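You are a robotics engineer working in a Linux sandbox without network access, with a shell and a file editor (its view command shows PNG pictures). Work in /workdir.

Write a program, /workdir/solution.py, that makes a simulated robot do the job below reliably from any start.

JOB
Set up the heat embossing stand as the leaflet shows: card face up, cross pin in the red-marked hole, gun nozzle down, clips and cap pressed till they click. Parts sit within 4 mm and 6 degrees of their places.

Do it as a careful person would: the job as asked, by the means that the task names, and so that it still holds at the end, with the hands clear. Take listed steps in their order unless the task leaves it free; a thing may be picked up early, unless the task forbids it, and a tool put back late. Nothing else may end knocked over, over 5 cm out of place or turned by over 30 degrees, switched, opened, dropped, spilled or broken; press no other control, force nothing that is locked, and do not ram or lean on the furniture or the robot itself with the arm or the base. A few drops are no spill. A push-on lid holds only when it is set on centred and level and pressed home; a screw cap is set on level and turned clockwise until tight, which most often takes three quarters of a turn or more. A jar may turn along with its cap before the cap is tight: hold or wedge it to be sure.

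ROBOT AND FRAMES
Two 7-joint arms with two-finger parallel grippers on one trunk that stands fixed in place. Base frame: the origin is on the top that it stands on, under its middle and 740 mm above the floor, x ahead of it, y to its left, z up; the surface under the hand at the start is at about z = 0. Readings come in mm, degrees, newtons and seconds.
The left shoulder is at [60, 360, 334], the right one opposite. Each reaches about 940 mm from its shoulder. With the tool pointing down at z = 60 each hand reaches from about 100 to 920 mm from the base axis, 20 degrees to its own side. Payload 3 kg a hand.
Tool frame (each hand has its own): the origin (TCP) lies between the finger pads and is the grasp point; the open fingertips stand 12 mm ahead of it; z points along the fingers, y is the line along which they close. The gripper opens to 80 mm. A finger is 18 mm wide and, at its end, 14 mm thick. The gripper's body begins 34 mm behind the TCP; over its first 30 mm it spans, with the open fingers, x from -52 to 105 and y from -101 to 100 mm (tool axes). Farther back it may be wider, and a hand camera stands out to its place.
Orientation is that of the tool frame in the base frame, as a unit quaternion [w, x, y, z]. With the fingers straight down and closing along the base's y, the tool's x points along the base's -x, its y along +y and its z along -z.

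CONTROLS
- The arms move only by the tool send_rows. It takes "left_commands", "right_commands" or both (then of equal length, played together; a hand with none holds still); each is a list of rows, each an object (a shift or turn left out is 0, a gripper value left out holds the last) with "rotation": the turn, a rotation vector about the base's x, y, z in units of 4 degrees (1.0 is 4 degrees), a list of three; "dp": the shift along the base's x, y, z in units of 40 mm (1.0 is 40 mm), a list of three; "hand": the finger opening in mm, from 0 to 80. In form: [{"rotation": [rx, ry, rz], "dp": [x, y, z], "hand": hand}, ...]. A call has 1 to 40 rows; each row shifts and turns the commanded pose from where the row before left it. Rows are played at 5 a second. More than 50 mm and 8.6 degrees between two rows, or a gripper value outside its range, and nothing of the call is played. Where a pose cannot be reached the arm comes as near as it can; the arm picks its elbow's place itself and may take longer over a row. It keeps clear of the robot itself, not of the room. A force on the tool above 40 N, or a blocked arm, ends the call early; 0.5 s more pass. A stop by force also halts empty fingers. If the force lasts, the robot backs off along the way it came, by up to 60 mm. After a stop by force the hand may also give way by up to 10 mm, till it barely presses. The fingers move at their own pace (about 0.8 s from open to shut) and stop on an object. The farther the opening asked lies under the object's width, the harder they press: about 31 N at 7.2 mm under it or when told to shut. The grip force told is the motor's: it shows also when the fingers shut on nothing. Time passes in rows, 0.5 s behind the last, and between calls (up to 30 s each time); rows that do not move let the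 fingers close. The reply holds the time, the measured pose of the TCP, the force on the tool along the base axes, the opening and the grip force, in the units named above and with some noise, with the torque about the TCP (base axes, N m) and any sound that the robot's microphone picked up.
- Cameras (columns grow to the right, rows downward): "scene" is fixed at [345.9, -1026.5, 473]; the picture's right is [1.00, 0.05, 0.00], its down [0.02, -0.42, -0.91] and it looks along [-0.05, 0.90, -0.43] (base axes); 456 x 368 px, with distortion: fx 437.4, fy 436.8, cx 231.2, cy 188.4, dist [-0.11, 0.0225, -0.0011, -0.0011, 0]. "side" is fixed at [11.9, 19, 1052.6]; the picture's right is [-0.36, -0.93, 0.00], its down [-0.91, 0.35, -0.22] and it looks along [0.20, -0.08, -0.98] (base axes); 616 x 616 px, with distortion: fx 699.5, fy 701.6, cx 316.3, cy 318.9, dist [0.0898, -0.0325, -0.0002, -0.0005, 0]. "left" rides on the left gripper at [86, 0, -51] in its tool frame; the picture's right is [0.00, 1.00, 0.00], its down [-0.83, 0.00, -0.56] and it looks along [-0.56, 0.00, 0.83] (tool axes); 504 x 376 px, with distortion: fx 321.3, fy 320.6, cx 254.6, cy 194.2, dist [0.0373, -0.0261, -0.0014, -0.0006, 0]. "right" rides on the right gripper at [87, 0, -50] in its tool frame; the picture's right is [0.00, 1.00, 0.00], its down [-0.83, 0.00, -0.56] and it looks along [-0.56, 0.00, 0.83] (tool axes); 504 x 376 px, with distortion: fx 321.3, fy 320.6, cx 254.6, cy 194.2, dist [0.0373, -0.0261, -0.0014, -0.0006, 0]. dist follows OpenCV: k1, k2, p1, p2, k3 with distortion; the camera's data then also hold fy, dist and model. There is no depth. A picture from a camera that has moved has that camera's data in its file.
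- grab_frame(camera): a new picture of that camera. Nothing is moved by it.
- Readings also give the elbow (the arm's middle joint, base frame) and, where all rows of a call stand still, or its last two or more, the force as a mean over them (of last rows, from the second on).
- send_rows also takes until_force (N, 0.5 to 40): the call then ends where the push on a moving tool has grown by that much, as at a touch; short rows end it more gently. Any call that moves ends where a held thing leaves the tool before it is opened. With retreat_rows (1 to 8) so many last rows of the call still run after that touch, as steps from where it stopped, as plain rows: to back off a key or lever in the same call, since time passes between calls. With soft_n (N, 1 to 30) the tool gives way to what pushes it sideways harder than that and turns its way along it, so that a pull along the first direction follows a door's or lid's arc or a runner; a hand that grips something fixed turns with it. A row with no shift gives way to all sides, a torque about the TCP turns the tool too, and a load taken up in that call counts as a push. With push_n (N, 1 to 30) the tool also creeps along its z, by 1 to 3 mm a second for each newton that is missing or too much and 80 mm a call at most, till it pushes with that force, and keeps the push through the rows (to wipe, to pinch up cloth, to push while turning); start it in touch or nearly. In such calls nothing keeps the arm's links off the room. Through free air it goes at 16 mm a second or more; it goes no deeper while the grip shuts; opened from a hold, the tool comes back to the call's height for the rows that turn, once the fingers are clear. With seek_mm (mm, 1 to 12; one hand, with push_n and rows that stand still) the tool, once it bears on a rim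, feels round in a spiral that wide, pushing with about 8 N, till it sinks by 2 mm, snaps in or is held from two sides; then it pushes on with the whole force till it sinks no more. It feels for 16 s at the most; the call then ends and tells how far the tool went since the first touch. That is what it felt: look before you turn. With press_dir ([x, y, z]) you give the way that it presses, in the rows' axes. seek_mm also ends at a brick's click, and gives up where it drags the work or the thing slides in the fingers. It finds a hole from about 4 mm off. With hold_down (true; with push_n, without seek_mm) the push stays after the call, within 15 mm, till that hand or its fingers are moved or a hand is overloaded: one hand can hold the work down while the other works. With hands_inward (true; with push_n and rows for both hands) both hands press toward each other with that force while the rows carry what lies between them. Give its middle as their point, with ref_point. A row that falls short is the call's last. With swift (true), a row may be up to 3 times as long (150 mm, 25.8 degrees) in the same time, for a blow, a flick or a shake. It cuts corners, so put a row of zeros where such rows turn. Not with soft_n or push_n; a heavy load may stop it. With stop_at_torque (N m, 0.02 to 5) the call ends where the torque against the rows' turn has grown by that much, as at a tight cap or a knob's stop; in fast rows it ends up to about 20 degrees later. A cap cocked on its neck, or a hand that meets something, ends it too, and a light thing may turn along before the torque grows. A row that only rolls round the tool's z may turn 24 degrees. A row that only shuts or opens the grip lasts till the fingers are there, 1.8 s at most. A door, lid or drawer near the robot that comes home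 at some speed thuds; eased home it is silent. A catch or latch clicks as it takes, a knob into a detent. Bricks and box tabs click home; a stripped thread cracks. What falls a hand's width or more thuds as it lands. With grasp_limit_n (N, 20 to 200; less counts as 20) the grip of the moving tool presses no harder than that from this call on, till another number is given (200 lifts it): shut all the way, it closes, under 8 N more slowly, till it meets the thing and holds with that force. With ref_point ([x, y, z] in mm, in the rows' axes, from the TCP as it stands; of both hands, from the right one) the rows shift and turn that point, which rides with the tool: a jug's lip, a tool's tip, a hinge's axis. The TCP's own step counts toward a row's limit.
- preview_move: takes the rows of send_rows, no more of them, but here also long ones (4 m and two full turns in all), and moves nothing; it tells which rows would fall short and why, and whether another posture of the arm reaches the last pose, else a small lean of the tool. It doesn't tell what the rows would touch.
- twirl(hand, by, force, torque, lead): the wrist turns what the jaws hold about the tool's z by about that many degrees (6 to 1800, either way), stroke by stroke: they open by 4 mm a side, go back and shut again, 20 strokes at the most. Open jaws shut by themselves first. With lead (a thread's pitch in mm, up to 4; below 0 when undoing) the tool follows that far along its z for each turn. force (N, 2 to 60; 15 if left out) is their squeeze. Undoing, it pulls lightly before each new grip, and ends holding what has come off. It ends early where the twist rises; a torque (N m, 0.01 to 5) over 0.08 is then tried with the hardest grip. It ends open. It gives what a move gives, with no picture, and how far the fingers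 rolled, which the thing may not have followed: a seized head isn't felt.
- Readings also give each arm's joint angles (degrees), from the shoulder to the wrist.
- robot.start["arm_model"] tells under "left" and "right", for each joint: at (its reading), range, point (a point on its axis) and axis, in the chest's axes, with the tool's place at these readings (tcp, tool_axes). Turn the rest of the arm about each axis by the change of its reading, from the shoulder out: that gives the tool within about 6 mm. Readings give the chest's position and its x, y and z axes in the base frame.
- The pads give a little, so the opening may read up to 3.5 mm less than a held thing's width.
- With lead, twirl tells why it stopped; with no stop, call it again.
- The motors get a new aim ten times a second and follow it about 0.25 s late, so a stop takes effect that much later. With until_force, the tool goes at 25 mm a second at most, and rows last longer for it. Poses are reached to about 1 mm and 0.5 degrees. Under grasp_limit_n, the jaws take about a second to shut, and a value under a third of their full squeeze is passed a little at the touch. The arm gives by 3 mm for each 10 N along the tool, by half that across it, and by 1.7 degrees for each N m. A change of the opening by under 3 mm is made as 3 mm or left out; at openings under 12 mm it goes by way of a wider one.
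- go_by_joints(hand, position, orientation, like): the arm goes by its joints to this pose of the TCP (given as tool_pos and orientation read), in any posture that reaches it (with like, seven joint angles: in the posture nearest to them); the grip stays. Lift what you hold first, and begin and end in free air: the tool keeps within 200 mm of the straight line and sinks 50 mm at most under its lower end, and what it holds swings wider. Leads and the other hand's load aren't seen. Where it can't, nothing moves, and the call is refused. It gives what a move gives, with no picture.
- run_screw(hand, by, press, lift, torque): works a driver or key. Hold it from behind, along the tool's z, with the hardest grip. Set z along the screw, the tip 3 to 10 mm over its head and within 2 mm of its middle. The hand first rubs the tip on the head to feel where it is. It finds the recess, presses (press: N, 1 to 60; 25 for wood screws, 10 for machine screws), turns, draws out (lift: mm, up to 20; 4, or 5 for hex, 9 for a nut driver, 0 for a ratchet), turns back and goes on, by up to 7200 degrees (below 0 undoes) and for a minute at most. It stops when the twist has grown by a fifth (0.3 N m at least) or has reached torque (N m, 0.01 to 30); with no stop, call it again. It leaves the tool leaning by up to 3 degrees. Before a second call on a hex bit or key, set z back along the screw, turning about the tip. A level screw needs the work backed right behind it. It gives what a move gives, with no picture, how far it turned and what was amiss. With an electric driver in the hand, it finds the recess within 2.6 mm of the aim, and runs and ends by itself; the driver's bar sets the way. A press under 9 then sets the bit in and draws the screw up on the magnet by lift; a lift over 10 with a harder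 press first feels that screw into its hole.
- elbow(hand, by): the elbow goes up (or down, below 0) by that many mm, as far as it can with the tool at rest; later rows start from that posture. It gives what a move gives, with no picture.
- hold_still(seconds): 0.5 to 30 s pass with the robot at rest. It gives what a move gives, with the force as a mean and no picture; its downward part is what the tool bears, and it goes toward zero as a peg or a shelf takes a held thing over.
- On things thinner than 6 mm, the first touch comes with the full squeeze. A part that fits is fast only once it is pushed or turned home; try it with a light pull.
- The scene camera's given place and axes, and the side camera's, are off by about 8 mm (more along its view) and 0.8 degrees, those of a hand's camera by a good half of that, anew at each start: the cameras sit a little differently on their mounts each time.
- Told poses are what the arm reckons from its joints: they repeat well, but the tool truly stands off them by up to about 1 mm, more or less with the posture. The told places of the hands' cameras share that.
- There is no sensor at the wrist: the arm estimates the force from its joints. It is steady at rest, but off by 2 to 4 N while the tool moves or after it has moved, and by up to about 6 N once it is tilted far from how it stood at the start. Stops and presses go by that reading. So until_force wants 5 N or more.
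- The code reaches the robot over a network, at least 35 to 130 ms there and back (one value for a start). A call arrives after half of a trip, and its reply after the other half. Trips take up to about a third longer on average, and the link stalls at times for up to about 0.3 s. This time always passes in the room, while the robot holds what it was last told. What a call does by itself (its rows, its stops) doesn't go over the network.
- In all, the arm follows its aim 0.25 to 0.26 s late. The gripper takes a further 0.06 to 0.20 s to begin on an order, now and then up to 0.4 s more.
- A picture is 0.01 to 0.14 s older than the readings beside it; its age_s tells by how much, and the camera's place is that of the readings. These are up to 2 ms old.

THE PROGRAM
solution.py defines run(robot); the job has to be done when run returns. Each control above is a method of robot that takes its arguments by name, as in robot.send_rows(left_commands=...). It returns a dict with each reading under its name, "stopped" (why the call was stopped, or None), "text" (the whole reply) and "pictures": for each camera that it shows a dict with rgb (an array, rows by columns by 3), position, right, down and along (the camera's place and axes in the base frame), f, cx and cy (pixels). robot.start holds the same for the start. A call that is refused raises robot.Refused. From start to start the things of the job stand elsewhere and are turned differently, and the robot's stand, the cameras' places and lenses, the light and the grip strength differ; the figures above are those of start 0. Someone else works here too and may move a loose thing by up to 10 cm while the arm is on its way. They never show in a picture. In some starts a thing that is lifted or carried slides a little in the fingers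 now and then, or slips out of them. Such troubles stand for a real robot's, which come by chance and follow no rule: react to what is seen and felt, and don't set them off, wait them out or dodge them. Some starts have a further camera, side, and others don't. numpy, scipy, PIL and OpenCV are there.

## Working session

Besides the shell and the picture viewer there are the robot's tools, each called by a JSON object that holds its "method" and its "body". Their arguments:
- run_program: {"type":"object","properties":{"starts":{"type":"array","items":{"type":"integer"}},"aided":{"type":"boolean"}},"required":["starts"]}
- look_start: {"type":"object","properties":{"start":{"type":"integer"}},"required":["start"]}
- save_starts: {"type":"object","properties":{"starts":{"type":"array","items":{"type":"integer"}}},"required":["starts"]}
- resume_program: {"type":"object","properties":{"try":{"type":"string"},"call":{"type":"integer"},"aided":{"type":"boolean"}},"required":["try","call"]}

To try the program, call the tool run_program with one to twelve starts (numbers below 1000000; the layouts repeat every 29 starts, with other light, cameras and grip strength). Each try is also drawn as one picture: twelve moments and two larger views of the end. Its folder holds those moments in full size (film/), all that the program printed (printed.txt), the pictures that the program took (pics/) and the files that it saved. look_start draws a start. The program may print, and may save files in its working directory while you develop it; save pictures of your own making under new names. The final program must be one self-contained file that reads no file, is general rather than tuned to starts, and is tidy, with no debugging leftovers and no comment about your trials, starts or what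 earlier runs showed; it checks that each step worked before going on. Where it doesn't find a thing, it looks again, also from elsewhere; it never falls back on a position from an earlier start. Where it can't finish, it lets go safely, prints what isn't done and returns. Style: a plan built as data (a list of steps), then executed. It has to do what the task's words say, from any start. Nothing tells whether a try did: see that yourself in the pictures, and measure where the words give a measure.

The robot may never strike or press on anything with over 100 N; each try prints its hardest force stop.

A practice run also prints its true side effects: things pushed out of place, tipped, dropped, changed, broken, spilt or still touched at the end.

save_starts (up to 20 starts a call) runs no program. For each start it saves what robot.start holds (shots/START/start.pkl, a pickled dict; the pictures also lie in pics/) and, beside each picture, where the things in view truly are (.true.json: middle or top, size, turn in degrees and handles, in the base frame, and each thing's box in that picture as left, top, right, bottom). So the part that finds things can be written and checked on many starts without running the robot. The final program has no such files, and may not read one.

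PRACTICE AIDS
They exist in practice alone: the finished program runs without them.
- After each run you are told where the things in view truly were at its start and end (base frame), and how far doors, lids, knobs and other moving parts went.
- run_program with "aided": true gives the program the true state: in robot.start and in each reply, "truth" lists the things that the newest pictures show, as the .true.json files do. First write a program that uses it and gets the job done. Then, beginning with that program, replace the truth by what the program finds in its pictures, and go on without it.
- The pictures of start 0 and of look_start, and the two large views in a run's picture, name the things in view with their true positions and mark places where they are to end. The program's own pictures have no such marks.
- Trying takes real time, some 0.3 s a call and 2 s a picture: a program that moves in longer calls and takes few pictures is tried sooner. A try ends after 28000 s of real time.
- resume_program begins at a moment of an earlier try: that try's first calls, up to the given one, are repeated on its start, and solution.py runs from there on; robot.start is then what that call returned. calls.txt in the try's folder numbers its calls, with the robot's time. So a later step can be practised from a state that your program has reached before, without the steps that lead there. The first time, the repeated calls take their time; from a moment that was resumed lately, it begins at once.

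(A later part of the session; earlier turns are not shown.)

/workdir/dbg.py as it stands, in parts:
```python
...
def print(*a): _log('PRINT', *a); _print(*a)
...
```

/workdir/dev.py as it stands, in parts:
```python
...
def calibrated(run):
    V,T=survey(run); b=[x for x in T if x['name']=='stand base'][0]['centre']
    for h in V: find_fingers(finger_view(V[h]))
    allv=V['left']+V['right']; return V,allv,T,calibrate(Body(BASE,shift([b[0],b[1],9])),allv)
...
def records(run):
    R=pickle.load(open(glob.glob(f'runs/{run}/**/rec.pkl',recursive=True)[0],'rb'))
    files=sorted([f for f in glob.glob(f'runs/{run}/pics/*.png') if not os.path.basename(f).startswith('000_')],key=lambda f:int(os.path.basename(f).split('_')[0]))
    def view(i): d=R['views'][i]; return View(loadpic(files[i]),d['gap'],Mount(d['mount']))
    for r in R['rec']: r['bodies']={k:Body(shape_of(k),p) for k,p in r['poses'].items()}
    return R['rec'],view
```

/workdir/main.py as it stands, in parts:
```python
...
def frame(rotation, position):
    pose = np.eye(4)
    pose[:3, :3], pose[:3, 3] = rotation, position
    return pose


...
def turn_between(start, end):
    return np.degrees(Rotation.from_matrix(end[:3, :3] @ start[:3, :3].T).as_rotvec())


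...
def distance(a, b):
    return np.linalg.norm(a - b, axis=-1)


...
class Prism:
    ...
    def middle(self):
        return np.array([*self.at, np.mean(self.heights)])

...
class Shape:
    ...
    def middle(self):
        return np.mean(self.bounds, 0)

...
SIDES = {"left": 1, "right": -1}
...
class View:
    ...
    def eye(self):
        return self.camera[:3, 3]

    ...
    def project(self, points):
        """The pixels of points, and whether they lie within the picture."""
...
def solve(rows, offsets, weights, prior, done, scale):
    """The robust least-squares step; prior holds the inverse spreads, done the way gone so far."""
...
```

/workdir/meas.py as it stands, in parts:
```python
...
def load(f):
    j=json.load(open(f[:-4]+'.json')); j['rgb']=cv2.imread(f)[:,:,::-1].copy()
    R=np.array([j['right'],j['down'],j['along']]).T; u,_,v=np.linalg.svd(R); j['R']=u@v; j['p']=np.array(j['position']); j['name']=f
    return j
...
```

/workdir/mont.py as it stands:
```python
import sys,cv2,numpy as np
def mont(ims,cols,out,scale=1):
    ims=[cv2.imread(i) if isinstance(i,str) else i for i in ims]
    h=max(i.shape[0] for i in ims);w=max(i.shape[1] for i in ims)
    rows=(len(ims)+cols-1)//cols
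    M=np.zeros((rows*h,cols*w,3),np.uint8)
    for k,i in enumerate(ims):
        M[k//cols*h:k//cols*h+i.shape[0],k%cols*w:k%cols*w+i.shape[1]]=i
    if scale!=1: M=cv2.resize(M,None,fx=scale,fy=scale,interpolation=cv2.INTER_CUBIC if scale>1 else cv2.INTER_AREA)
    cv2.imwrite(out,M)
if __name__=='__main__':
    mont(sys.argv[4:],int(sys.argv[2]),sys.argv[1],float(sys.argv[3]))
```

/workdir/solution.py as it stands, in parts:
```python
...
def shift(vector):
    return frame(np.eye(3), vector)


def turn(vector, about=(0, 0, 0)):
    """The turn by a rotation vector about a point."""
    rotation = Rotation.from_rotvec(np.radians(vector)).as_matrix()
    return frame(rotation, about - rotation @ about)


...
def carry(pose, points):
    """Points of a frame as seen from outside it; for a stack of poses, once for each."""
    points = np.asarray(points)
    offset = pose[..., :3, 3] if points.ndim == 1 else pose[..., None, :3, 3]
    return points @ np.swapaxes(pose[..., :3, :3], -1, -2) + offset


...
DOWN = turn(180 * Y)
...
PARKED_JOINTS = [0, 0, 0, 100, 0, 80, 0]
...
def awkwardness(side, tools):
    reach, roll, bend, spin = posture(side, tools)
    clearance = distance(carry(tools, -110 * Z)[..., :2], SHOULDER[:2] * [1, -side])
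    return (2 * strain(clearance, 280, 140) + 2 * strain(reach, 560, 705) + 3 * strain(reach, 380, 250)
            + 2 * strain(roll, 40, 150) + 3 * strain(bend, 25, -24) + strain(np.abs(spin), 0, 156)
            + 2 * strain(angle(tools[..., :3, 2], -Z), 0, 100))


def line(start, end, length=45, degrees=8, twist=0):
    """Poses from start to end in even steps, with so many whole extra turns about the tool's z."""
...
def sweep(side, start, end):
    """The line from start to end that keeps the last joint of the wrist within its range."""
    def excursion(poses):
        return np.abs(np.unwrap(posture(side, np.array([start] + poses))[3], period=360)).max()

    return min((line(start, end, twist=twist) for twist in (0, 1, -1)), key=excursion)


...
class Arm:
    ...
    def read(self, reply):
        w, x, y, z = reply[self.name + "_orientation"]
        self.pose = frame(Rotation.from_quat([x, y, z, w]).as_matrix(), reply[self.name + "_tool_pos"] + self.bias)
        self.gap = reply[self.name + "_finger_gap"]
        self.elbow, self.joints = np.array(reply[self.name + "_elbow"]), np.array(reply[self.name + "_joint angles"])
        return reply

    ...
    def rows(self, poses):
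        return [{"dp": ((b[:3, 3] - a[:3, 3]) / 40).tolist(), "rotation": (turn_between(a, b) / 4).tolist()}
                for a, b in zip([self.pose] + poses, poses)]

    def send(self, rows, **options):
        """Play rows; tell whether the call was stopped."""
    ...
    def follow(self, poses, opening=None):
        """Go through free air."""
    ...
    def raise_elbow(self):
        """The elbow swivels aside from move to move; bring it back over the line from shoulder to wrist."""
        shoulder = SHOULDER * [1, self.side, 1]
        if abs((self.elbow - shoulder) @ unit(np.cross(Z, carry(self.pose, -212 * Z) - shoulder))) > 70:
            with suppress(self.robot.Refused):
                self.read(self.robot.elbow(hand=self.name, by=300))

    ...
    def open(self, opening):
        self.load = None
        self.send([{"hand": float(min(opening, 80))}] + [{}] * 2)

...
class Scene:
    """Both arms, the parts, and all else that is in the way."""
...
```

```bash
cd /workdir; grep -B8 -A8 "touched something" runs/047_start103/log.txt | cut -c1-190; echo; grep "gold" runs/047_start112/log.txt | cut -c1-170 | head; echo; grep "leg \|shut\|PRINT" runs/047_start111/log.txt | cut -c1-150 | awk '{k=$3 $4 $5 $6 $7 $8 $9 $10 $11 $12 $13; if (k!=p) print; p=k}' | sed -n 18,60p; cat pl.py why.py
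```

```text
[356 461] track base e[0.2 0.1 -0.8] lean 0.0/0 yaw 0.1/-90 0.64 | column e[-0.2 0.1 -0.5] lean 0.0/0 yaw -0.0/-90 0.73 |
[356 461] confirm ok holder e[-0.3 0.2 -0.8] lean 1.0/2 yaw 0.4/-90 0.77
[356 461] leg cap left [322. 6. 23.] tilt 0 cam 120 -> [478. -65. 187.] tilt 0 cam 90 0.9s
[364 474] refine cap e[-0.4 0.2 -0. ] lean 0.0/0 0.68 13
[364 474] leg cap left [322. 6. 23.] tilt 0 cam 120 -> [478. -65. 187.] tilt 0 cam 90 0.9s
[368 479] feel touch [0. 0.1 7. ] F [0.1, 0.9, 0.8] gap 39.8
[369 480] feel touch [0.2 0.2 11.9] F [0.1, 1.0, 0.6] gap 39.8
[370 481] feel touch [0.3 0.3 11.9] F [-0.1, 1.4, 0.5] gap 39.8
[372 484] PRINT Trying again, as the hand touched something on its way to the cap.
[382 498] track base e[0.4 0.1 -1. ] lean 0.0/0 yaw 0.1/-90 0.58 | holder e[-0.2 -0. -0.5] lean 1.8/2 yaw 0.2/-90 0.72 | column e[-0. 0.1 -0.7] lean 0.0/0 yaw 0.0/-90 0.11 |
[382 498] confirm ok cap e[-0.1 -0. -0.7] lean 0.4/0 0.65
[382 498] leg cap right [322. 6. 23.] tilt 0 cam -10 -> [478. -65. 187.] tilt 0 cam -100 0.9s
[388 504] refine cap e[0.6 -0.5 -0. ] lean 0.0/0 0.53 3
[388 504] leg cap right [323. 5. 23.] tilt 0 cam -10 -> [478. -65. 187.] tilt 0 cam -100 0.9s
[394 512] shut 26.5 [38. 25. 12. 144. -22. 13. -100.] [374. 0. 12. -116.]
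[398 518] load cap e[0.2 -1.4 -0.8] lean 0.3/1 0.72
[398 518] track base e[0.3 -0. -0.8] lean 0.0/0 yaw -0.3/-90 0.47 | holder e[-0.3 -0.3 -0.4] lean 1.9/2 yaw -0.0/-90 0.84 | column e[1.1 -0.3 -0.6] lean 0.6/0 yaw 0.1/-90 0.76 |

[54 52] find gold pot e[17.6 -1.1 8.6] lean 88.0/88
[165 210] leg gold pot left [189. -45. 26.] tilt 24 cam 177 -> [380. -187. 53.] tilt 66 cam -30 0.7s
[173 223] refine NO gold pot e[17.6 -1.1 8.6] lean 88.0/88 0.04 12
[173 223] PRINT Trying again, as the gold pot is not where it was.
[185 243] find gold pot e[-1.3 1.4 -0.2] lean 88.0/88
[185 243] leg gold pot left [170. -43. 17.] tilt 16 cam 2 -> [502. 214. 26.] tilt 16 cam -135 STAGE 1.5s
[191 257] refine gold pot e[-1.2 1.3 -0.2] lean 88.0/88 0.76 4
[191 257] leg gold pot left [171. -43. 17.] tilt 16 cam 1 -> [502. 214. 26.] tilt 16 cam -135 STAGE 1.3s
[203 276] load gold pot e[-1.9 0.9 0.7] lean 88.3/88 0.85
[211 285] confirm ok gold pot e[-1.7 1. 0.4] lean 88.3/88 0.89

[315 423] shut 34.2 [48. 38. 23. 116. -27. 31. -30.] [508. 0. 29. -49.]
[326 437] leg silver pot left [146. -78. 31.] tilt 6 cam 90 -> [431. -185. 54.] tilt 6 cam 50 0.5s
[332 441] leg silver pot left [147. -78. 31.] tilt 6 cam 90 -> [431. -185. 54.] tilt 6 cam 50 0.5s
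[338 449] shut 33.8 [65. 23. 12. 141. -15. 22. 1.] [389. 1. 22. -10.]
[349 461] leg column right [440. 86. 145.] tilt 0 cam -90 -> [428. -64. 159.] tilt 0 cam -90 0.1s
[363 478] shut 20.1 [29. 23. 21. 119. -13. 40. -32.] [499. 0. 40. -40.]
[374 492] leg pin left [355. -308. 27.] tilt 5 cam 90 -> [447. 186. 27.] tilt 10 cam 90 STAGE 1.9s
[389 514] shut 16.3 [56. 57. 14. 79. -23. 45. -10.] [642. 5. 43. -21.]
[402 533] leg pin left [447. 183. 25.] tilt 26 cam 89 -> [428. -94. 117.] tilt 26 cam 92 0.5s
[415 545] shut 16.3 [38. 25. -7. 138. -34. 36. -29.] [402. 27. 37. -40.]
[425 562] leg holder right [335. 96. 24.] tilt 15 cam -0 -> [397. -64. 128.] tilt 15 cam 0 0.1s
[439 581] shut 13.3 [40. 32. 16. 128. -62. 24. -68.] [435. 20. 13. -104.]
[451 600] leg cap right [158. 74. 19.] tilt 16 cam 10 -> [429. -64. 187.] tilt 10 cam -80 0.7s
[458 607] leg cap right [159. 74. 19.] tilt 16 cam 11 -> [429. -64. 187.] tilt 10 cam -80 0.7s
[465 615] shut 27.0 [56. 26. 18. 139. -64. 27. -56.] [373. 23. 15. -91.]
[481 634] leg gun right [447. -370. 35.] tilt 14 cam -92 -> [346. -63. 185.] tilt 80 cam -115 0.9s
[494 649] shut 46.0 [8. 18. -9. 148. 29. 28. -117.] [350. 12. 26. -103.]
[522 694] PRINT The stand is set up.
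from dev import *
"offline planning on saved scenes"
class Rob:
    def __init__(s,n): s.start=pickle.load(open(f'shots/{n}/start.pkl','rb'))
main.ring_colours=lambda *a:POWDERS; main.red_band=lambda b,v,h:h==87
def scene_at(s):
    d=pickle.load(open(f'scenes/{s}.pkl','rb')); sc=Scene(Rob(s))
    for k,p in d['poses'].items(): q=sc.base if k=='base' else sc.parts[k]; q.body=Body(shape_of(k),p); q.lost=False
    sc.board=Body(BOARD,d['board']); sc.fixtures+=[sc.board]+[Body(Shape(a),b) for a,b in d['fixtures']]; sc.walls.append(Body(LEAFLET,d['leaflet'])); sc.base_height=sc.base.body.pose[2,3]
    for a in sc.arms: a.pose=a.parking
    return sc,make_plan(sc,[])
def tl(p): return f"{p[:3,3].round()} tilt {angle(p[:3,2],-Z):.0f} cam {np.degrees(np.arctan2(p[1,0],p[0,0])):.0f}"
def legs(sc,st):
    "number of legs needed, 0 if none"
    for n in range(1,5):
        l=best_leg(sc,st.part,st.place)
        if not l: return 0
        st.part.body=Body(st.part.kind.shape,l.leaving@l.grip.in_hand)
        if l.place is st.place: return n
    return -1
def done(st): st.part.body=Body(st.part.kind.shape,st.place.goal); st.part.place=st.place
if __name__=='__main__':
  for s in map(int,sys.argv[1:]):
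    sc,plan=scene_at(s); o=''; t=time.time()
    for st in plan:
        n=legs(sc,st); done(st)
        if n!=1: o+=f' {st.part.name}:{n}'
    print(s,o,f'{time.time()-t:.0f}s',flush=True)
from pl import *
def why(sc,part,pose,play,lead):
    G=[*part.kind.grips,*part.kind.spares]; W=np.repeat([g.width for g in G],len(part.kind.spins))
    "count where the candidates die"
    kind=part.kind; spins=np.array([turn(s*Z) for s in kind.spins]); tools=pose@spins@np.array([g.pose for g in G])[:,None]
    T=tools.reshape(-1,4,4); body=Body(kind.shape,pose)
    aw=np.array([awkwardness(a.side,T) for a in sc.arms]); print('cands',len(T),'awk ok',np.isfinite(aw).sum(1))
    names={id(p.body):p.name for p in (sc.base,*sc.parts.values())}; names[id(TABLE)]='table'; names[id(sc.board)]='board'; names[id(body)]='self'
    for i,w in enumerate(sc.walls): names[id(w)]=f'wall{i}'
    obs=sc.obstacles(part)+[body]
    ok=np.flatnonzero(np.isfinite(crowding(T,W[0]+play,[TABLE,sc.board,body]))); print('floor ok',len(ok),'and awk',np.isfinite(aw[:,ok]).sum(1))
    rows=[]
    for i in ok:
        bl=[names.get(id(o),'fix') for o in obs if any(np.isinf(crowding(m[None],W[i]+play,[o]))[0] for m in (T[i],backed(T[i],22),backed(T[i],45),*([shift(lead)@T[i]] if o is not body else [])))]
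        rows.append((len(bl)+np.isinf(aw[:,i]).all(),tl(T[i]),aw[:,i].round(1),bl,[np.round(posture(a.side,T[i])) for a in sc.arms]))
    for r in sorted(rows,key=lambda r:r[0])[:12]: print(*r[1:])
if __name__=='__main__':
    s=int(sys.argv[1]); sc,plan=scene_at(s)
    for st in plan:
        if sys.argv[2] in st.part.name: break
        done(st)
    p=st.part
    if len(sys.argv)>3: p.body=Body(p.kind.shape,pickle.load(open(f'/tmp/mc_{s}_{p.name[:3]}.pkl','rb')))
    print(p.name,p.body.middle,p.body.pose[:3,2],p.body.pose[:3,0]); why(sc,p,p.body.pose,PLAY_TO_TAKE,20*Z)
```

```bash
cd /workdir; sed -n '/164 2\|second clip/,/315 423/p' runs/047_start111/log.txt | cut -c1-170 | awk '/preview/{n++; if(n>2) next} !/preview/{n=0} {print}' | grep -v "track\|settle\|short [0-9]" | head -60; python3 - <<'E'
import sys; sys.argv=['']
from dev import *
rec,view=records('047_start103')
r=[r for r in rec if r['n']==364 and r['tag']=='refine'][0]; v=view(r['view'])
print({k:b.middle.round() for k,b in r['bodies'].items()}); print(v.tool)
cv2.imwrite('v/s.png',v.image[:,:,::-1].astype(np.uint8))
E
awk '$1>=364 && $1<=372' runs/047_start103/calls.txt
```

```text
[54 54] find second clip e[0.6 0.7 0.8] lean 28.4/29
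[54 54] find gold pot e[0.3 0.2 -0.2] lean 0.0/0
[54 54] find copper pot e[0.5 0.1 -0.2] lean 0.0/0
[54 54] find silver pot e[0.5 -0.1 -0.2] lean 0.0/0
[54 54] find cap e[1.1 0.4 0.3] lean 25.6/25
[54 54] leg tile left [410. 213. 27.] tilt 16 cam 105 -> [353. -76. 40.] tilt 16 cam 90 1.8s
[60 89] refine tile e[0.4 0.9 -0. ] lean 0.0/0 yaw 15.1/105 0.86 13
[60 89] leg tile left [412. 206. 25.] tilt 16 cam 105 -> [353. -83. 39.] tilt 16 cam 90 1.8s
[67 99] shut 55.5 [21. 20. 3. 148. -32. 26. -20.] [349. 16. 25. -36.]
[71 104] load tile e[0.2 0.6 0.3] lean 0.5/0 yaw -179.5/91 0.80
[74 108] feel touch [0.1 0.2 2. ] F [-1.4, -0.2, 2.2] gap 55.5
[78 112] confirm ok tile e[1. 1.7 0.4] lean 0.2/0 yaw -179.9/90 0.91
[78 112] leg card right [330. 206. 31.] tilt 0 cam -90 -> [353. -64. 45.] tilt 0 cam -90 0.1s
[86 122] refine card e[0.5 0.1 -1.8] lean 0.0/0 yaw 0.0/-90 0.72 13
[86 122] leg card right [331. 205. 30.] tilt 0 cam -90 -> [353. -64. 45.] tilt 0 cam -90 0.1s
[92 130] shut 53.2 [44. 43. 20. 107. -25. 34. -10.] [547. 0. 32. -26.]
[96 134] load card e[-0.1 -0.3 -1.3] lean 0.4/0 yaw 0.4/-90 0.78
[98 138] feel touch [-0. -0.5 4.2] F [-0.5, -0.5, 1.1] gap 53.2
[102 142] confirm ok card e[0.2 -2.1 -0.2] lean 0.9/0 yaw 0.4/-90 0.77
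[102 142] leg first clip right [118. 205. 19.] tilt 20 cam -30 -> [353. -119. 52.] tilt 20 cam 0 1.0s
[107 148] elbow right [237. -178. 539.] -> [166. -156. 566.] [53. 31. 26. 127. 18. 20. -91.] tool moved 0.9
[109 149] refine first clip e[1.2 -0.3 -0. ] lean 0.0/0 0.39 13
[109 149] leg first clip right [118. 205. 19.] tilt 20 cam -30 -> [353. -119. 52.] tilt 20 cam 0 1.0s
[115 157] shut 16.7 [56. 38. 25. 125. 16. 14. -90.] [472. 27. 19. -88.]
[119 161] load first clip e[1.9 -0.1 -1.2] lean 0.1/0 0.50
[126 172] feel touch [0.9 0.1 3.4] F [-0.1, -1.5, 1.9] gap 16.7
[129 175] send_rows heard = snap -0.1 16.7
[134 180] confirm ok first clip e[1.4 0.1 -1.7] lean 0.3/0 0.90
[134 180] leg second clip right [165. 279. 29.] tilt 30 cam -12 -> [448. 207. 40.] tilt 11 cam -129 STAGE 26.9s
[134 180] leg second clip right [165. 279. 29.] tilt 30 cam -12 -> [448. 207. 40.] tilt 11 cam -129 STAGE 27.7s
[139 212] elbow right [216. -143. 522.] -> [191. -133. 529.] [53. 40. 24. 110. 31. 30. -122.] tool moved 0.1
[141 213] refine second clip e[3.9 -0.6 0.2] lean 29.3/28 0.71 1
[141 213] leg second clip right [162. 279. 27.] tilt 31 cam -4 -> [451. 212. 36.] tilt 14 cam -130 STAGE 6.4s
[143 213] preview_move right hand would fall short = row 7 (row 7: the arm would meet the robot's body; short by 34.0 mm and 0.0 degrees; another posture of the arm reach
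[144 213] preview_move right hand would fall short = row 7 (row 7: the arm would meet the robot's body; short by 34.0 mm and 0.0 degrees; another posture of the arm reach
[148 213] leg second clip right [162. 279. 27.] tilt 31 cam -4 -> [439. 212. 36.] tilt 14 cam -50 STAGE 5.7s
[150 213] preview_move right hand would fall short = row 7 (row 7: the arm would meet the robot's body; short by 34.0 mm and 0.0 degrees; another posture of the arm reach
[151 213] preview_move right hand would fall short = row 7 (row 7: the arm would meet the robot's body; short by 34.0 mm and 0.0 degrees; another posture of the arm reach
[155 213] leg second clip right [162. 279. 27.] tilt 31 cam -4 -> [445. 215. 36.] tilt 20 cam -100 STAGE 6.1s
[157 213] preview_move right hand would fall short = row 7, 8, 9, 10 (row 7: the arm would meet the robot's body; short by 29.0 mm and 0.0 degrees; another posture of the
[158 213] preview_move right hand would fall short = row 7, 8, 9, 10 (row 7: the arm would meet the robot's body; short by 29.0 mm and 0.0 degrees; another posture of the
[162 213] leg second clip right [162. 279. 27.] tilt 31 cam -4 -> [454. 206. 36.] tilt 14 cam 175 STAGE 5.9s
[164 213] preview_move right hand would fall short = row 7, 8, 9 (row 7: the arm would meet the robot's body; short by 28.0 mm and 0.0 degrees; another posture of the arm
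[165 213] preview_move right hand would fall short = row 7, 8, 9 (row 7: the arm would meet the robot's body; short by 28.0 mm and 0.0 degrees; another posture of the arm
[169 213] leg second clip right [162. 279. 27.] tilt 31 cam -4 -> [451. 212. 36.] tilt 20 cam -145 STAGE 5.5s
[171 213] preview_move right hand would fall short = row 7 (row 7: the arm would meet the robot's body; short by 34.0 mm and 0.0 degrees; another posture of the arm reach
[172 213] preview_move right hand would fall short = row 7 (row 7: the arm would meet the robot's body; short by 34.0 mm and 0.0 degrees; another posture of the arm reach
[176 213] leg second clip right [162. 279. 27.] tilt 31 cam -4 -> [445. 215. 36.] tilt 20 cam -80 STAGE 6.1s
[178 213] preview_move right hand would fall short = row 7, 8, 9, 10 (row 7: the arm would meet the robot's body; short by 29.0 mm and 0.0 degrees; another posture of the
[179 213] preview_move right hand would fall short = row 7, 8, 9, 10 (row 7: the arm would meet the robot's body; short by 29.0 mm and 0.0 degrees; another posture of the
[183 213] leg second clip right [162. 279. 27.] tilt 31 cam -4 -> [436. 206. 36.] tilt 14 cam 5 STAGE 5.8s
[185 213] preview_move right hand would fall short = row 7, 8, 9 (row 7: the arm would meet the robot's body; short by 28.0 mm and 0.0 degrees; another posture of the arm
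[186 213] preview_move right hand would fall short = row 7, 8, 9 (row 7: the arm would meet the robot's body; short by 28.0 mm and 0.0 degrees; another posture of the arm
[190 213] leg second clip right [162. 279. 27.] tilt 31 cam -4 -> [451. 199. 36.] tilt 14 cam 140 STAGE 5.7s
[192 213] preview_move right hand would fall short = row 7 (row 7: the arm would meet the robot's body; short by 34.0 mm and 0.0 degrees; another posture of the arm reach
[193 213] preview_move right hand would fall short = row 7 (row 7: the arm would meet the robot's body; short by 34.0 mm and 0.0 degrees; another posture of the arm reach
[201 277] shut 16.7 [55. 49. 22. 100. 23. 40. -122.] [578. 36. 46. -121.]
[204 285] elbow right [89. -60. 460.] -> [151. -90. 494.] [78. 47. -22. 99. 5. 31. 98.] tool moved 0.6
[206 286] load second clip e[-1.2 0.9 -0.8] lean 47.2/47 0.84
[211 293] short -1.2
{'base': array([ 430., -100.,   30.]), 'gun': array([ 496., -360.,   32.]), 'holder': array([434., -65., 127.]), 'card': array([403., -66.,  34.]), 'tile': array([402., -65.,  26.]), 'column': array([478., -65., 102.]), 'pin': array([478., -69., 110.]), 'first clip': array([ 402., -118.,   43.]), 'second clip': array([402., -12.,  43.]), 'gold pot': array([ 380., -186.,   43.]), 'copper pot': array([ 430., -187.,   42.]), 'silver pot': array([ 481., -186.,   42.]), 'cap': array([322.,   6.,  17.])}
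[[ -0.5    0.87   0.   321.2 ]
 [  0.87   0.5    0.     6.26]
 [ -0.     0.    -1.    68.53]
 [  0.     0.     0.     1.  ]]
364 473.7 s grab_frame
365 475.1 s preview_move
366 475.3 s preview_move
367 476.3 s send_rows
368 478.8 s send_rows
369 479.9 s send_rows
370 481.0 s send_rows
371 482.4 s send_rows
372 484.0 s send_rows
```

View /workdir/v/s.png

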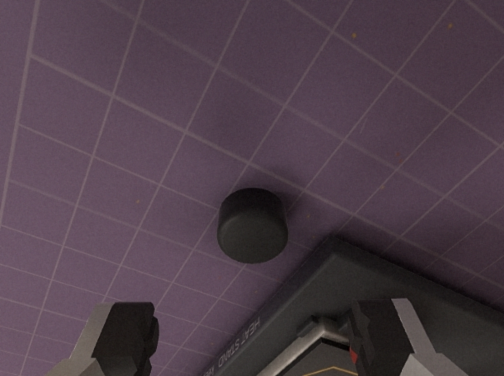

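```bash
cd /workdir; python3 - <<'E'
import pickle
s=pickle.load(open('shots/105/start.pkl','rb')); m=s['arm_model']
for h in m:
    print(h, m[h] if not isinstance(m[h],dict) else {k:v for k,v in m[h].items()})
print([k for k in s]); print(s['chest position'],s['chest axes'])
E
python3 - <<'E'
import glob
src=''.join(open(f).read() for f in sorted(glob.glob('/workdir/src/*.py')))
src+='''

def run(robot):
    import pickle
    rng=np.random.default_rng(int(abs(robot.start['left_tool_pos'][1])*10)); scene=Scene(robot); data=[]
    for arm in scene.arms[::-1]:
        for a in scene.arms: a.follow(line(a.pose,a.parking))
        for k in range(70):
            for _ in range(200):
                p=shift([rng.uniform(150,520),arm.side*rng.uniform(-200,300),rng.uniform(260,330)])@turn(rng.uniform(0,360)*Z)@turn(rng.uniform(-70,70)*Y)@DOWN
                if np.isfinite(awkwardness(arm.side,p)) and carry(p,-270*Z)[0]<600: break
            path=sweep(arm.side,arm.pose,p); rows=arm.rows(path)
            if len(path)>39: continue
            pre=robot.preview_move(**{arm.name+'_commands':rows}); ok=not any('would fall short' in key for key in pre)
            d=dict(arm=arm.name,q=arm.joints,pose=arm.pose,path=path,ok=ok,pre=pre.get('text'))
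            if ok:
                stopped=arm.send(rows); d.update(q2=arm.joints,elbow=arm.elbow,pose2=arm.pose,stopped=stopped)
                arm.raise_elbow()
                if k%12==11:
                    try: arm.read(robot.go_by_joints(hand=arm.name,position=arm.parking[:3,3].tolist(),orientation=[0,0,1,0],like=PARKED_JOINTS))
                    except robot.Refused: pass
            data.append(d)
        try: arm.read(robot.go_by_joints(hand=arm.name,position=arm.parking[:3,3].tolist(),orientation=[0,0,1,0],like=PARKED_JOINTS))
        except robot.Refused: pass
        pickle.dump(dict(data=data,model=robot.start['arm_model']),open('ik.pkl','wb'))
    print(len(data),sum(d['ok'] for d in data)); print(data[0]['pre'])
'''
open('/workdir/solution.py','w').write(src)
E
```

```text
left {'at': [5.05, -4.77, 5.21, 124.13, 0.54, 60.7, 9.87], 'range': [[-164.0, 164.0], [-99.0, 99.0], [-164.0, 164.0], [6.0, 174.0], [-164.0, 164.0], [-33.0, 179.0], [-209.0, 119.0]], 'point': [[60.0, 360.0, 0.0], [60.0, 360.0, 0.0], [33.8, 362.3, 314.9], [114.7, 347.6, 321.8], [484.0, 281.8, 205.3], [484.0, 281.8, 205.3], [570.5, 266.5, 98.2]], 'axis': [[0.0, 0.0, -1.0], [0.088, 0.9961, 0.0], [0.0829, -0.0073, -0.9965], [0.1778, 0.984, 0.0076], [-0.8582, 0.1513, 0.4905], [0.1732, 0.9849, -0.0006], [0.0013, 0.0004, 1.0]], 'slides': [False, False, False, False, False, False, False], 'tcp': [570.4, 266.5, -1.8], 'tool_axes': [[-1.0, 0.0018, 0.0013], [0.0018, 1.0, -0.0004], [-0.0013, -0.0004, -1.0]]}
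right {'at': [17.91, -4.38, 5.29, 136.37, 0.41, 47.79, 22.62], 'range': [[-164.0, 164.0], [-99.0, 99.0], [-164.0, 164.0], [6.0, 174.0], [-164.0, 164.0], [-33.0, 179.0], [-209.0, 119.0]], 'point': [[60.0, -360.0, 0.0], [60.0, -360.0, 0.0], [37.1, -367.4, 315.1], [112.7, -335.0, 321.4], [426.2, -202.2, 125.7], [426.2, -202.2, 125.7], [507.7, -167.9, 19.0]], 'axis': [[0.0, 0.0, 1.0], [-0.3076, 0.9515, 0.0], [-0.0726, -0.0235, 0.9971], [-0.3937, 0.9192, -0.007], [0.6848, 0.2882, -0.6693], [-0.3894, 0.9211, -0.0018], [0.0038, -0.0003, -1.0]], 'slides': [False, False, False, False, False, False, False], 'tcp': [508.1, -168.0, -81.0], 'tool_axes': [[-1.0, -0.0051, -0.0038], [-0.0051, 1.0, -0.0003], [0.0038, -0.0003, -1.0]]}
['stopped', 'text', 't', 'left_tool_pos', 'left_orientation', 'left_contact_force', 'left_wrist_torque', 'left_finger_gap', 'left_finger_force', 'left_joint angles', 'left_elbow', 'right_tool_pos', 'right_orientation', 'right_contact_force', 'right_wrist_torque', 'right_finger_gap', 'right_finger_force', 'right_joint angles', 'right_elbow', 'chest position', 'chest axes', 'pictures', 'arm_model']
[-0.1, 0.1, 334.0] [[1.0, 0.0004, 0.0], [-0.0004, 1.0, 0.0], [0.0, 0.0, 1.0]]
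```

{"method": "run_program", "body": {"starts": [100,104], "aided": true}}

```text
start 100: the program ran to its end; ended at 636 s after 310 calls; force stops 0; side effects: none; picture: runs/048_start100/film.png
truly, at the start (base frame, mm): gold powder pot middle [290.0, 46.0, 28.0], turned 135.0 degrees; copper powder pot middle [197.0, 73.0, 19.0], turned -137.0 degrees; silver powder pot middle [201.0, 8.0, 19.0], turned -84.0 degrees; white tile middle [476.0, 271.0, 13.0], turned 88.0 degrees; powdered card middle [380.0, 305.0, 20.0], turned -90.0 degrees; square column middle [490.0, 185.0, 88.0], turned -90.0 degrees; cross pin middle [406.0, -188.0, 18.0], turned 152.0 degrees; holder arm middle [388.0, 159.0, 25.0], turned -87.0 degrees; cordless heat gun middle [496.0, -260.0, 32.0], turned -180.0 degrees; red clip middle [272.0, 342.0, 18.0], turned 83.0 degrees; red clip middle [275.0, 397.0, 16.0], turned 11.0 degrees; column cap middle [125.0, 116.0, 8.0], turned 4.0 degrees; heat stand leaflet middle [664.0, 41.0, 133.0], turned -90.0 degrees; napkin middle [430.0, 561.0, 27.0], its own corners [[329.0, 667.0, 45.0], [367.0, 530.0, 0.0], [522.0, 466.0, 8.0], [581.0, 547.0, 15.0]], 23% lying open; stand base middle [430.0, 0.0, 31.0], turned -90.0 degrees; purple project board middle [385.0, 0.0, 16.0], turned -90.0 degrees
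truly, at the end (base frame, mm): gold powder pot middle [290.0, 46.0, 28.0], turned 135.0 degrees; copper powder pot middle [197.0, 73.0, 19.0], turned -137.0 degrees; silver powder pot middle [201.0, 8.0, 19.0], turned -84.0 degrees; white tile middle [476.0, 271.0, 13.0], turned 88.0 degrees; powdered card middle [380.0, 305.0, 20.0], turned -90.0 degrees; square column middle [490.0, 185.0, 88.0], turned -90.0 degrees; cross pin middle [406.0, -188.0, 18.0], turned 152.0 degrees; holder arm middle [388.0, 159.0, 25.0], turned -87.0 degrees; cordless heat gun middle [496.0, -260.0, 32.0], turned -180.0 degrees; red clip middle [272.0, 342.0, 18.0], turned 83.0 degrees; red clip middle [275.0, 397.0, 16.0], turned 11.0 degrees; column cap middle [125.0, 116.0, 8.0], turned 4.0 degrees
138 135
every row is in reach

start 104: the program ran to its end; ended at 623 s after 329 calls; force stops 0; side effects: none; picture: runs/048_start104/film.png
truly, at the start (base frame, mm): gold powder pot middle [301.0, -46.0, 28.0], turned 154.0 degrees; copper powder pot middle [305.0, 11.0, 28.0], turned 85.0 degrees; silver powder pot middle [180.0, 56.0, 17.0], turned 88.0 degrees; white tile middle [485.0, 355.0, 11.0], turned 117.0 degrees; powdered card middle [380.0, 255.0, 20.0], turned -90.0 degrees; square column middle [490.0, 135.0, 88.0], turned -90.0 degrees; cross pin middle [405.0, -238.0, 18.0], turned 152.0 degrees; holder arm middle [372.0, 145.0, 25.0], turned -90.0 degrees; cordless heat gun middle [496.0, -310.0, 32.0], turned -180.0 degrees; red clip middle [268.0, 229.0, 18.0], turned 81.0 degrees; red clip middle [222.0, 331.0, 18.0], turned -103.0 degrees; column cap middle [299.0, 63.0, 17.0], turned -13.0 degrees; heat stand leaflet middle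 [670.0, -50.0, 133.0], turned -90.0 degrees; napkin middle [431.0, 511.0, 27.0], its own corners [[329.0, 617.0, 45.0], [367.0, 480.0, 0.0], [522.0, 415.0, 8.0], [581.0, 496.0, 15.0]], 23% lying open; stand base middle [430.0, -50.0, 31.0], turned -90.0 degrees; purple project board middle [385.0, -50.0, 16.0], turned -90.0 degrees
truly, at the end (base frame, mm): gold powder pot middle [301.0, -46.0, 28.0], turned 154.0 degrees; copper powder pot middle [305.0, 11.0, 28.0], turned 85.0 degrees; silver powder pot middle [180.0, 56.0, 17.0], turned 88.0 degrees; white tile middle [485.0, 355.0, 11.0], turned 117.0 degrees; powdered card middle [380.0, 255.0, 20.0], turned -90.0 degrees; square column middle [490.0, 135.0, 88.0], turned -90.0 degrees; cross pin middle [405.0, -238.0, 18.0], turned 152.0 degrees; holder arm middle [372.0, 145.0, 25.0], turned -90.0 degrees; cordless heat gun middle [496.0, -310.0, 32.0], turned -180.0 degrees; red clip middle [268.0, 229.0, 18.0], turned 81.0 degrees; red clip middle [222.0, 331.0, 18.0], turned -103.0 degrees; column cap middle [299.0, 63.0, 17.0], turned -13.0 degrees
140 137
every row is in reach
```

```bash
cd /workdir; find runs/048* -name ik.pkl; cat > ik1.py <<'E'
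from dev import *
D=[]
for f in sorted(glob.glob('runs/048*/**/ik.pkl',recursive=True)):
    d=pickle.load(open(f,'rb'))
    for e in d['data']: e['model']=d['model'][e['arm']]; D.append(e)
def fk(m,q):
    "axes, points, tool"
    T=shift([0,0,334.]); A=[];P=[]
    for a,p,q0,qi in zip(m['axis'],m['point'],m['at'],q):
        A.append(T[:3,:3]@a); P.append(carry(T,np.array(p,float))); T=T@turn(np.array(a)*(qi-q0),np.array(p,float))
    return np.array(A),np.array(P),T@frame(Rotation.from_matrix(np.transpose(m['tool_axes'])).as_matrix(),m['tcp'])
def jac(A,P,T): return np.c_[np.radians(np.cross(A,T[:3,3]-P)),A].T
def sim(e,W=np.ones(7),k=0,rest=np.array(PARKED_JOINTS),sub=1):
    m=e['model']; q=np.array(e['q'],float); lo,hi=np.transpose(m['range']); Q=[]
    for pose in e['path']:
        for it in range(3):
            A,P,T=fk(m,q); J=jac(A,P,T); err=np.r_[pose[:3,3]-T[:3,3],turn_between(T,pose)]
            Ji=(W[:,None]*J.T)@np.linalg.inv(J*W@J.T+1e-3*np.eye(6))
            q=np.clip(q+Ji@err+(k*(np.eye(7)-Ji@J)@(rest-q) if it==0 else 0),lo,hi)
        Q.append(q)
    return np.array(Q)
if __name__=='__main__':
    G=[e for e in D if e['ok'] and not e['stopped']]
    print(len(G),'fk err',np.percentile([distance(fk(e['model'],e['q2'])[2][:3,3],e['pose2'][:3,3]) for e in G],[50,100]),'elbow',np.percentile([distance(fk(e['model'],e['q2'])[1][3],e['elbow']) for e in G],[50,100]))
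    print('elbow y', np.percentile([e['elbow'][1]*SIDES[e['arm']] for e in G],[50,90,97,100]))
    for k in (0,.01,.03,.1):
        err=[distance(fk(e['model'],sim(e,k=k)[-1])[1][3],e['elbow']) for e in G]
        print(k,np.percentile(err,[25,50,75,90,97,100]).round())
E
python3 ik1.py
```

```text
runs/048_start100/ik.pkl
runs/048_start104/ik.pkl
272 fk err [1.17 2.31] elbow [0.54 1.08]
elbow y [324.1  434.72 500.99 635.1 ]
0 [  1.   2.   4.   9. 104. 645.]
0.01 [  1.   2.   8.  19. 104. 645.]
0.03 [  2.   4.  17.  37. 121. 645.]
0.1 [  3.   8.  33.  64. 139. 645.]
```

```bash
cd /workdir; cat > ik2.py <<'E'
from ik1 import *
G=[e for e in D if e['ok'] and not e['stopped']]
for e in D:
    Q=sim(e); m=e['model']; lo,hi=np.transpose(m['range']); marg=np.minimum(Q-lo,hi-Q).min(0); F=[fk(m,q) for q in Q]
    el=np.array([f[1][3] for f in F]); short=max(distance(f[2][:3,3],p[:3,3]) for f,p in zip(F,e['path']))
    jump=abs(np.diff(np.vstack([e['q'],Q]),axis=0)).max()
    err=distance(el[-1],e['elbow']) if e['ok'] else -1
    if err>15 or err<0 or short>2 or marg.min()<3: print(e['arm'],'err %.0f'%err,'margin',marg.min().round(),'j',marg.argmin()+1,'short %.0f jump %.0f'%(short,jump),'ymax',(el[:,1]*SIDES[e['arm']]).max().round(),'zmin',el[:,2].min().round(),e['q'].round(),'->',Q[-1].round(),e.get('q2',np.zeros(0)).round(), (e['pre'] or '')[:90] if not e['ok'] else '')
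E
python3 ik2.py
```

```text
right err 6 margin 0.0 j 7 short 2 jump 33 ymax 367.0 zmin 619.0 [  1. -11.  -1. 111.  -0.  80.   0.] -> [  14.   17.   45.  130.   32.  -10. -209.] [  15.   17.   39.  132.    3.  -11. -197.] 
right err 16 margin 16.0 j 7 short 0 jump 10 ymax 323.0 zmin 624.0 [  15.   17.   39.  132.    3.  -11. -197.] -> [ 25. -15.  36. 133.   9.  61. -41.] [ 16. -17.  44. 133.  12.  61. -43.] 
right err 50 margin 7.0 j 4 short 0 jump 4 ymax 550.0 zmin 591.0 [ 44. -18. -20. 147.  30.  88.  37.] -> [ 70. -53.  -1. 167. -20. 110. -23.] [ 60. -54.   9. 167. -17. 108. -30.] 
right err -1 margin 49.0 j 4 short 0 jump 16 ymax 305.0 zmin 618.0 [  67.    0.  -24.  123.   -5.   53. -133.] -> [ 90.  15.  -4. 103. -33.  88. -49.] [] right hand would fall short: row 7 (row 7: the arm would meet the other arm; short by 11.0
right err 221 margin 0.0 j 7 short 0 jump 9 ymax 334.0 zmin 591.0 [  40.   -9.    2.  135.   -2.   84. -185.] -> [ 57.  24.   6. 107. -82.  62. 119.] [122.  54. -74. 112. -23.  28.  96.] 
right err 225 margin 0.0 j 7 short 0 jump 6 ymax 446.0 zmin 597.0 [101.  30. -46. 109. -62.  44. 118.] -> [ 86. -22. -58. 141. -35.  58. 119.] [ 143.   25. -119.  143.   15.   51.   82.] 
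right err 106 margin 0.0 j 1 short 10 jump 11 ymax 296.0 zmin 647.0 [ 161.   17. -136.  143.    2.   49.   92.] -> [ 164.   -6. -101.  119.   24.   70.   63.] [143.  15. -86. 117.  42.  81.  50.] 
right err 31 margin 15.0 j 7 short 0 jump 9 ymax 532.0 zmin 604.0 [ 77.   2.  -6. 122. -31.  63. 112.] -> [  89.  -42.  -51.  156.  -39.   54. -159.] [  94.  -46.  -55.  155.  -45.   57. -156.] 
right err 224 margin 25.0 j 4 short 0 jump 15 ymax 329.0 zmin 533.0 [  39.   -8.   33.  145.   -3.    7. -169.] -> [  5. -55.  76. 149. -15.  60. -76.] [ 38. -17.  46. 145. -50.  81. -48.] 
right err 2 margin 2.0 j 4 short 0 jump 6 ymax 526.0 zmin 615.0 [ 38. -17.  46. 145. -50.  81. -48.] -> [ 78. -28. -72. 143.  34.  46.  72.] [ 78. -28. -72. 142.  33.  46.  72.] 
right err 13 margin 1.0 j 7 short 0 jump 15 ymax 481.0 zmin 636.0 [ 40.  13.  18. 112. -63.  62. 113.] -> [ 47. -27. -53. 151.  25.  59.  63.] [ 49. -29. -56. 151.  22.  58.  65.] 
right err 645 margin 0.0 j 2 short 116 jump 64 ymax 400.0 zmin 280.0 [  47.   -2.  -23.  122.   18.   94. -155.] -> [ -19.  -99.   93.  154.  158.   72. -209.] [ 140.  -66.  -88.  145. -150.   34.  -90.] 
left err -1 margin 45.0 j 4 short 0 jump 10 ymax 325.0 zmin 625.0 [  24.   -1.    4.  125.   27.   93. -148.] -> [ 52.  14.  37. 111. -25. 105. -17.] [] left hand would fall short: row 14 (row 14: the arm would meet the other arm; short by 5.0
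left err -1 margin 0.0 j 2 short 286 jump 271 ymax 667.0 zmin 256.0 [ 38.   7.  37. 126. -68.  49. 112.] -> [  90.  -99. -110.  174. -161.  -14. -152.] [] left hand would fall short: row 9, 10, 11, 12 (row 9: joint 1, 7 at its end (1 is at the s
right err -1 margin 29.0 j 4 short 0 jump 10 ymax 322.0 zmin 651.0 [ 17.  -4.  20. 140. -76.  32. -69.] -> [  52.   -1.   28.  136.  -11.   24. -157.] [] right hand would fall short: row 11 (row 11: the arm would meet the other arm; short by 28
right err 31 margin 20.0 j 4 short 0 jump 17 ymax 350.0 zmin 594.0 [ 62.  -1. -28. 127.  34.  39. -74.] -> [ -5. -41.  66. 154. -75.   8. -54.] [ -1. -36.  64. 154. -81.  13. -51.] 
left err -1 margin 57.0 j 7 short 0 jump 8 ymax 213.0 zmin 555.0 [  35.   37.   28.   68.   -5.  109. -158.] -> [ 67.  13.  22. 112. -45. 104. -37.] [] left hand would fall short: row 15, 16 (row 15: the arm would meet the other arm; short by
left err -1 margin 59.0 j 4 short 0 jump 6 ymax 268.0 zmin 583.0 [ 31.   7.  20. 117.  24. 102.  28.] -> [ 53.  27.  33.  91. -10.  98.  10.] [] left hand would fall short: row 7, 8 (row 7: the arm would meet the other arm; short by 24
left err 92 margin 12.0 j 7 short 0 jump 36 ymax 351.0 zmin 497.0 [ 103.   -8.  -52.  154.   -7.  -21. -183.] -> [-20. -61.  83. 130.  11. 119. -57.] [-17. -43.  84. 130.   6. 117. -42.] 
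left err 195 margin 0.0 j 7 short 0 jump 11 ymax 374.0 zmin 639.0 [ 75. -14. -28. 142. -66.  42. -81.] -> [  79.    6.  -14.  131. -110.   33.  119.] [ -12.   38.   85.  134. -123.   64.  119.] 
left err 18 margin 5.0 j 7 short 0 jump 12 ymax 635.0 zmin 451.0 [ -12.   38.   85.  134. -123.   64.  119.] -> [-76.  78. 129. 157. -34.  99.  69.] [-75.  80. 129. 156. -36. 100.  72.] 
left err 40 margin 1.0 j 3 short 0 jump 20 ymax 500.0 zmin 456.0 [-118.   51.  161.  160.   -6.   83.   35.] -> [-109.  -54.  163.   56.  -14.  136.  -29.] [-97. -59. 139.  56.  -2. 134. -40.] 
left err 122 margin 19.0 j 3 short 0 jump 11 ymax 237.0 zmin 470.0 [-101.  -57.  147.   56.   -6.  135.  -36.] -> [-46. -13. 109. 131. -47.  29.  95.] [-33. -35.  96. 134.  -2.  20.  64.] 
left err 237 margin 0.0 j 6 short 30 jump 23 ymax 266.0 zmin 614.0 [-45. -14. 108. 131. -46.  28.  94.] -> [-85. -19. 102. 144. -65. -33.  52.] [ -57.   29.   82.  135. -126.    2.   88.] 
left err 227 margin 0.0 j 1 short 271 jump 64 ymax 402.0 zmin 636.0 [ -53.   23.   80.  131. -143.   -2.  111.] -> [-162.   24.  164.  146. -164.  -33.  119.] [-54.  44. 129. 155. -61.  84. -43.] 
left err 25 margin 0.0 j 7 short 0 jump 12 ymax 357.0 zmin 615.0 [  1. -11.  -1. 111.  -0.  80.   0.] -> [ 19.  19.  48. 107. -60.  79. 119.] [ 32.  16.  32. 108. -55.  75. 119.] 
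```

```bash
cd /workdir; cat > ik3.py <<'E'
from ik1 import *
def sim2(e,slack=0,its=3,damp=1e-3):
    m=e['model']; q=np.array(e['q'],float); lo,hi=np.transpose(m['range']); Q=[]
    for pose in e['path']:
        for it in range(its):
            A,P,T=fk(m,q); J=jac(A,P,T); err=np.r_[pose[:3,3]-T[:3,3],turn_between(T,pose)]
            free=np.ones(7)
            for _ in range(2):
                step=(J*free).T@np.linalg.solve(J*free@J.T+damp*np.eye(6),err)
                free=free*~((q>=hi-slack)&(step>0)|(q<=lo+slack)&(step<0))
            q=np.clip(q+step*min(1,25/abs(step).max()),lo+slack,hi-slack)
        Q.append(q)
    return np.array(Q)
G=[e for e in D if e['ok'] and not e['stopped']]
G=[e for e in G if distance(fk(e['model'],sim(e)[-1])[1][3],e['elbow'])>12]
for slack,damp in ((0,1e-3),(0,.03),(3,1e-3)):
    print(slack,damp,[int(distance(fk(e['model'],sim2(e,slack,3,damp)[-1])[1][3],e['elbow'])) for e in G])
print([int(e['elbow'][1]*SIDES[e['arm']]) for e in G])
print([int(max(fk(e['model'],q)[1][3][1]*SIDES[e['arm']] for q in sim2(e))) for e in G])
E
python3 ik3.py; python3 - <<'E'
import glob,json,collections
L=collections.defaultdict(list)
for s in range(29):
    for f in glob.glob(f'/workdir/shots/{s}/pics/*scene.true.json'):
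        j=json.load(open(f)); j=j if isinstance(j,list) else [v for v in j.values() if isinstance(v,list)][0]
        for t in j:
            if t['name']=='stand base': L[tuple(t['centre'][:2])].append(s)
print(dict(L))
E
```

```text
0 0.001 [16, 49, 149, 61, 108, 31, 224, 12, 242, 12, 13, 30, 83, 92, 18, 40, 121, 190, 153, 3]
0 0.03 [4, 49, 216, 212, 104, 30, 234, 4, 261, 10, 13, 64, 59, 192, 16, 40, 122, 27, 183, 15]
3 0.001 [16, 49, 149, 55, 118, 31, 224, 25, 248, 12, 13, 30, 83, 45, 18, 37, 121, 172, 144, 28]
[314, 532, 89, 243, 240, 550, 337, 490, 482, 407, 358, 283, 218, 322, 635, 65, 190, 453, 469, 240]
[323, 550, 333, 298, 296, 532, 329, 481, 460, 396, 392, 349, 350, 373, 635, 499, 236, 281, 450, 356]
{(380.0, -200.0): [0], (430.0, -100.0): [1, 2, 3, 6, 8, 10, 11, 15, 16, 18, 21, 23, 25], (430.0, -50.0): [4, 17], (380.0, -50.0): [5, 20, 22, 26, 27], (430.0, -150.0): [7, 14], (430.0, -200.0): [9, 12], (430.0, 0.0): [13], (380.0, -150.0): [19], (380.0, -100.0): [24, 28]}
```

```bash
cd /workdir; cat > t23.py <<'E'
from dev import *
ims=[]
for run in ('041_start9','047_start105','047_start106','041_start13'):
    V,allv,T,base=calibrated(run)
    for v in (V['left'][0],):
        im=(255*(v.image[:,:,::-1]/255.)**.7).astype(np.uint8).copy()
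        for y,c in ((550,(0,255,0)),(600,(0,0,255)),(650,(255,0,0)),(700,(0,255,255))):
            p,ok=v.project(np.array([[x,y,0.] for x in range(0,800,20)]))
            for q in p[ok]: cv2.circle(im,tuple(q.astype(int)),2,c,-1)
        for x,c in ((700,(0,255,0)),(750,(0,0,255))):
            p,ok=v.project(np.array([[x,y,0.] for y in range(0,800,20)]))
            for q in p[ok]: cv2.circle(im,tuple(q.astype(int)),2,c,-1)
        cv2.putText(im,f'{run} {base.middle[:2].round()}',(5,20),0,.5,(255,255,255)); ims.append(im)
mont(ims,2,'v/s.png',1)
E
python3 t23.py
```

```text
Traceback (most recent call last):
  File "/workdir/t23.py", line 4, in <module>
    V,allv,T,base=calibrated(run)
                  ~~~~~~~~~~^^^^^
  File "/workdir/dev.py", line 36, in calibrated
    V,T=survey(run); b=[x for x in T if x['name']=='stand base'][0]['centre']
        ~~~~~~^^^^^
  File "/workdir/dev.py", line 12, in survey
    s=int(run.split('start')[1]); st=pickle.load(open(f'shots/{s}/start.pkl','rb')); out={}
                                                 ~~~~^^^^^^^^^^^^^^^^^^^^^^^^^^^^^
FileNotFoundError: [Errno 2] No such file or directory: 'shots/106/start.pkl'
```

View /workdir/v/s.png

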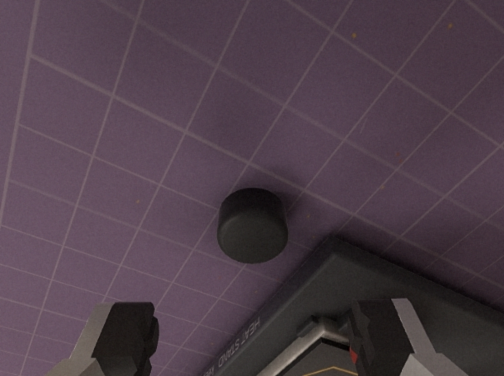

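```bash
cd /workdir; sed -i "s#st=pickle.load(open(f'shots/{s}/start.pkl','rb')); out={}#st=pickle.load(open(f'shots/{s%29}/start.pkl','rb')); out={}#" dev.py; python3 t23.py
```

```text
(no output)
```

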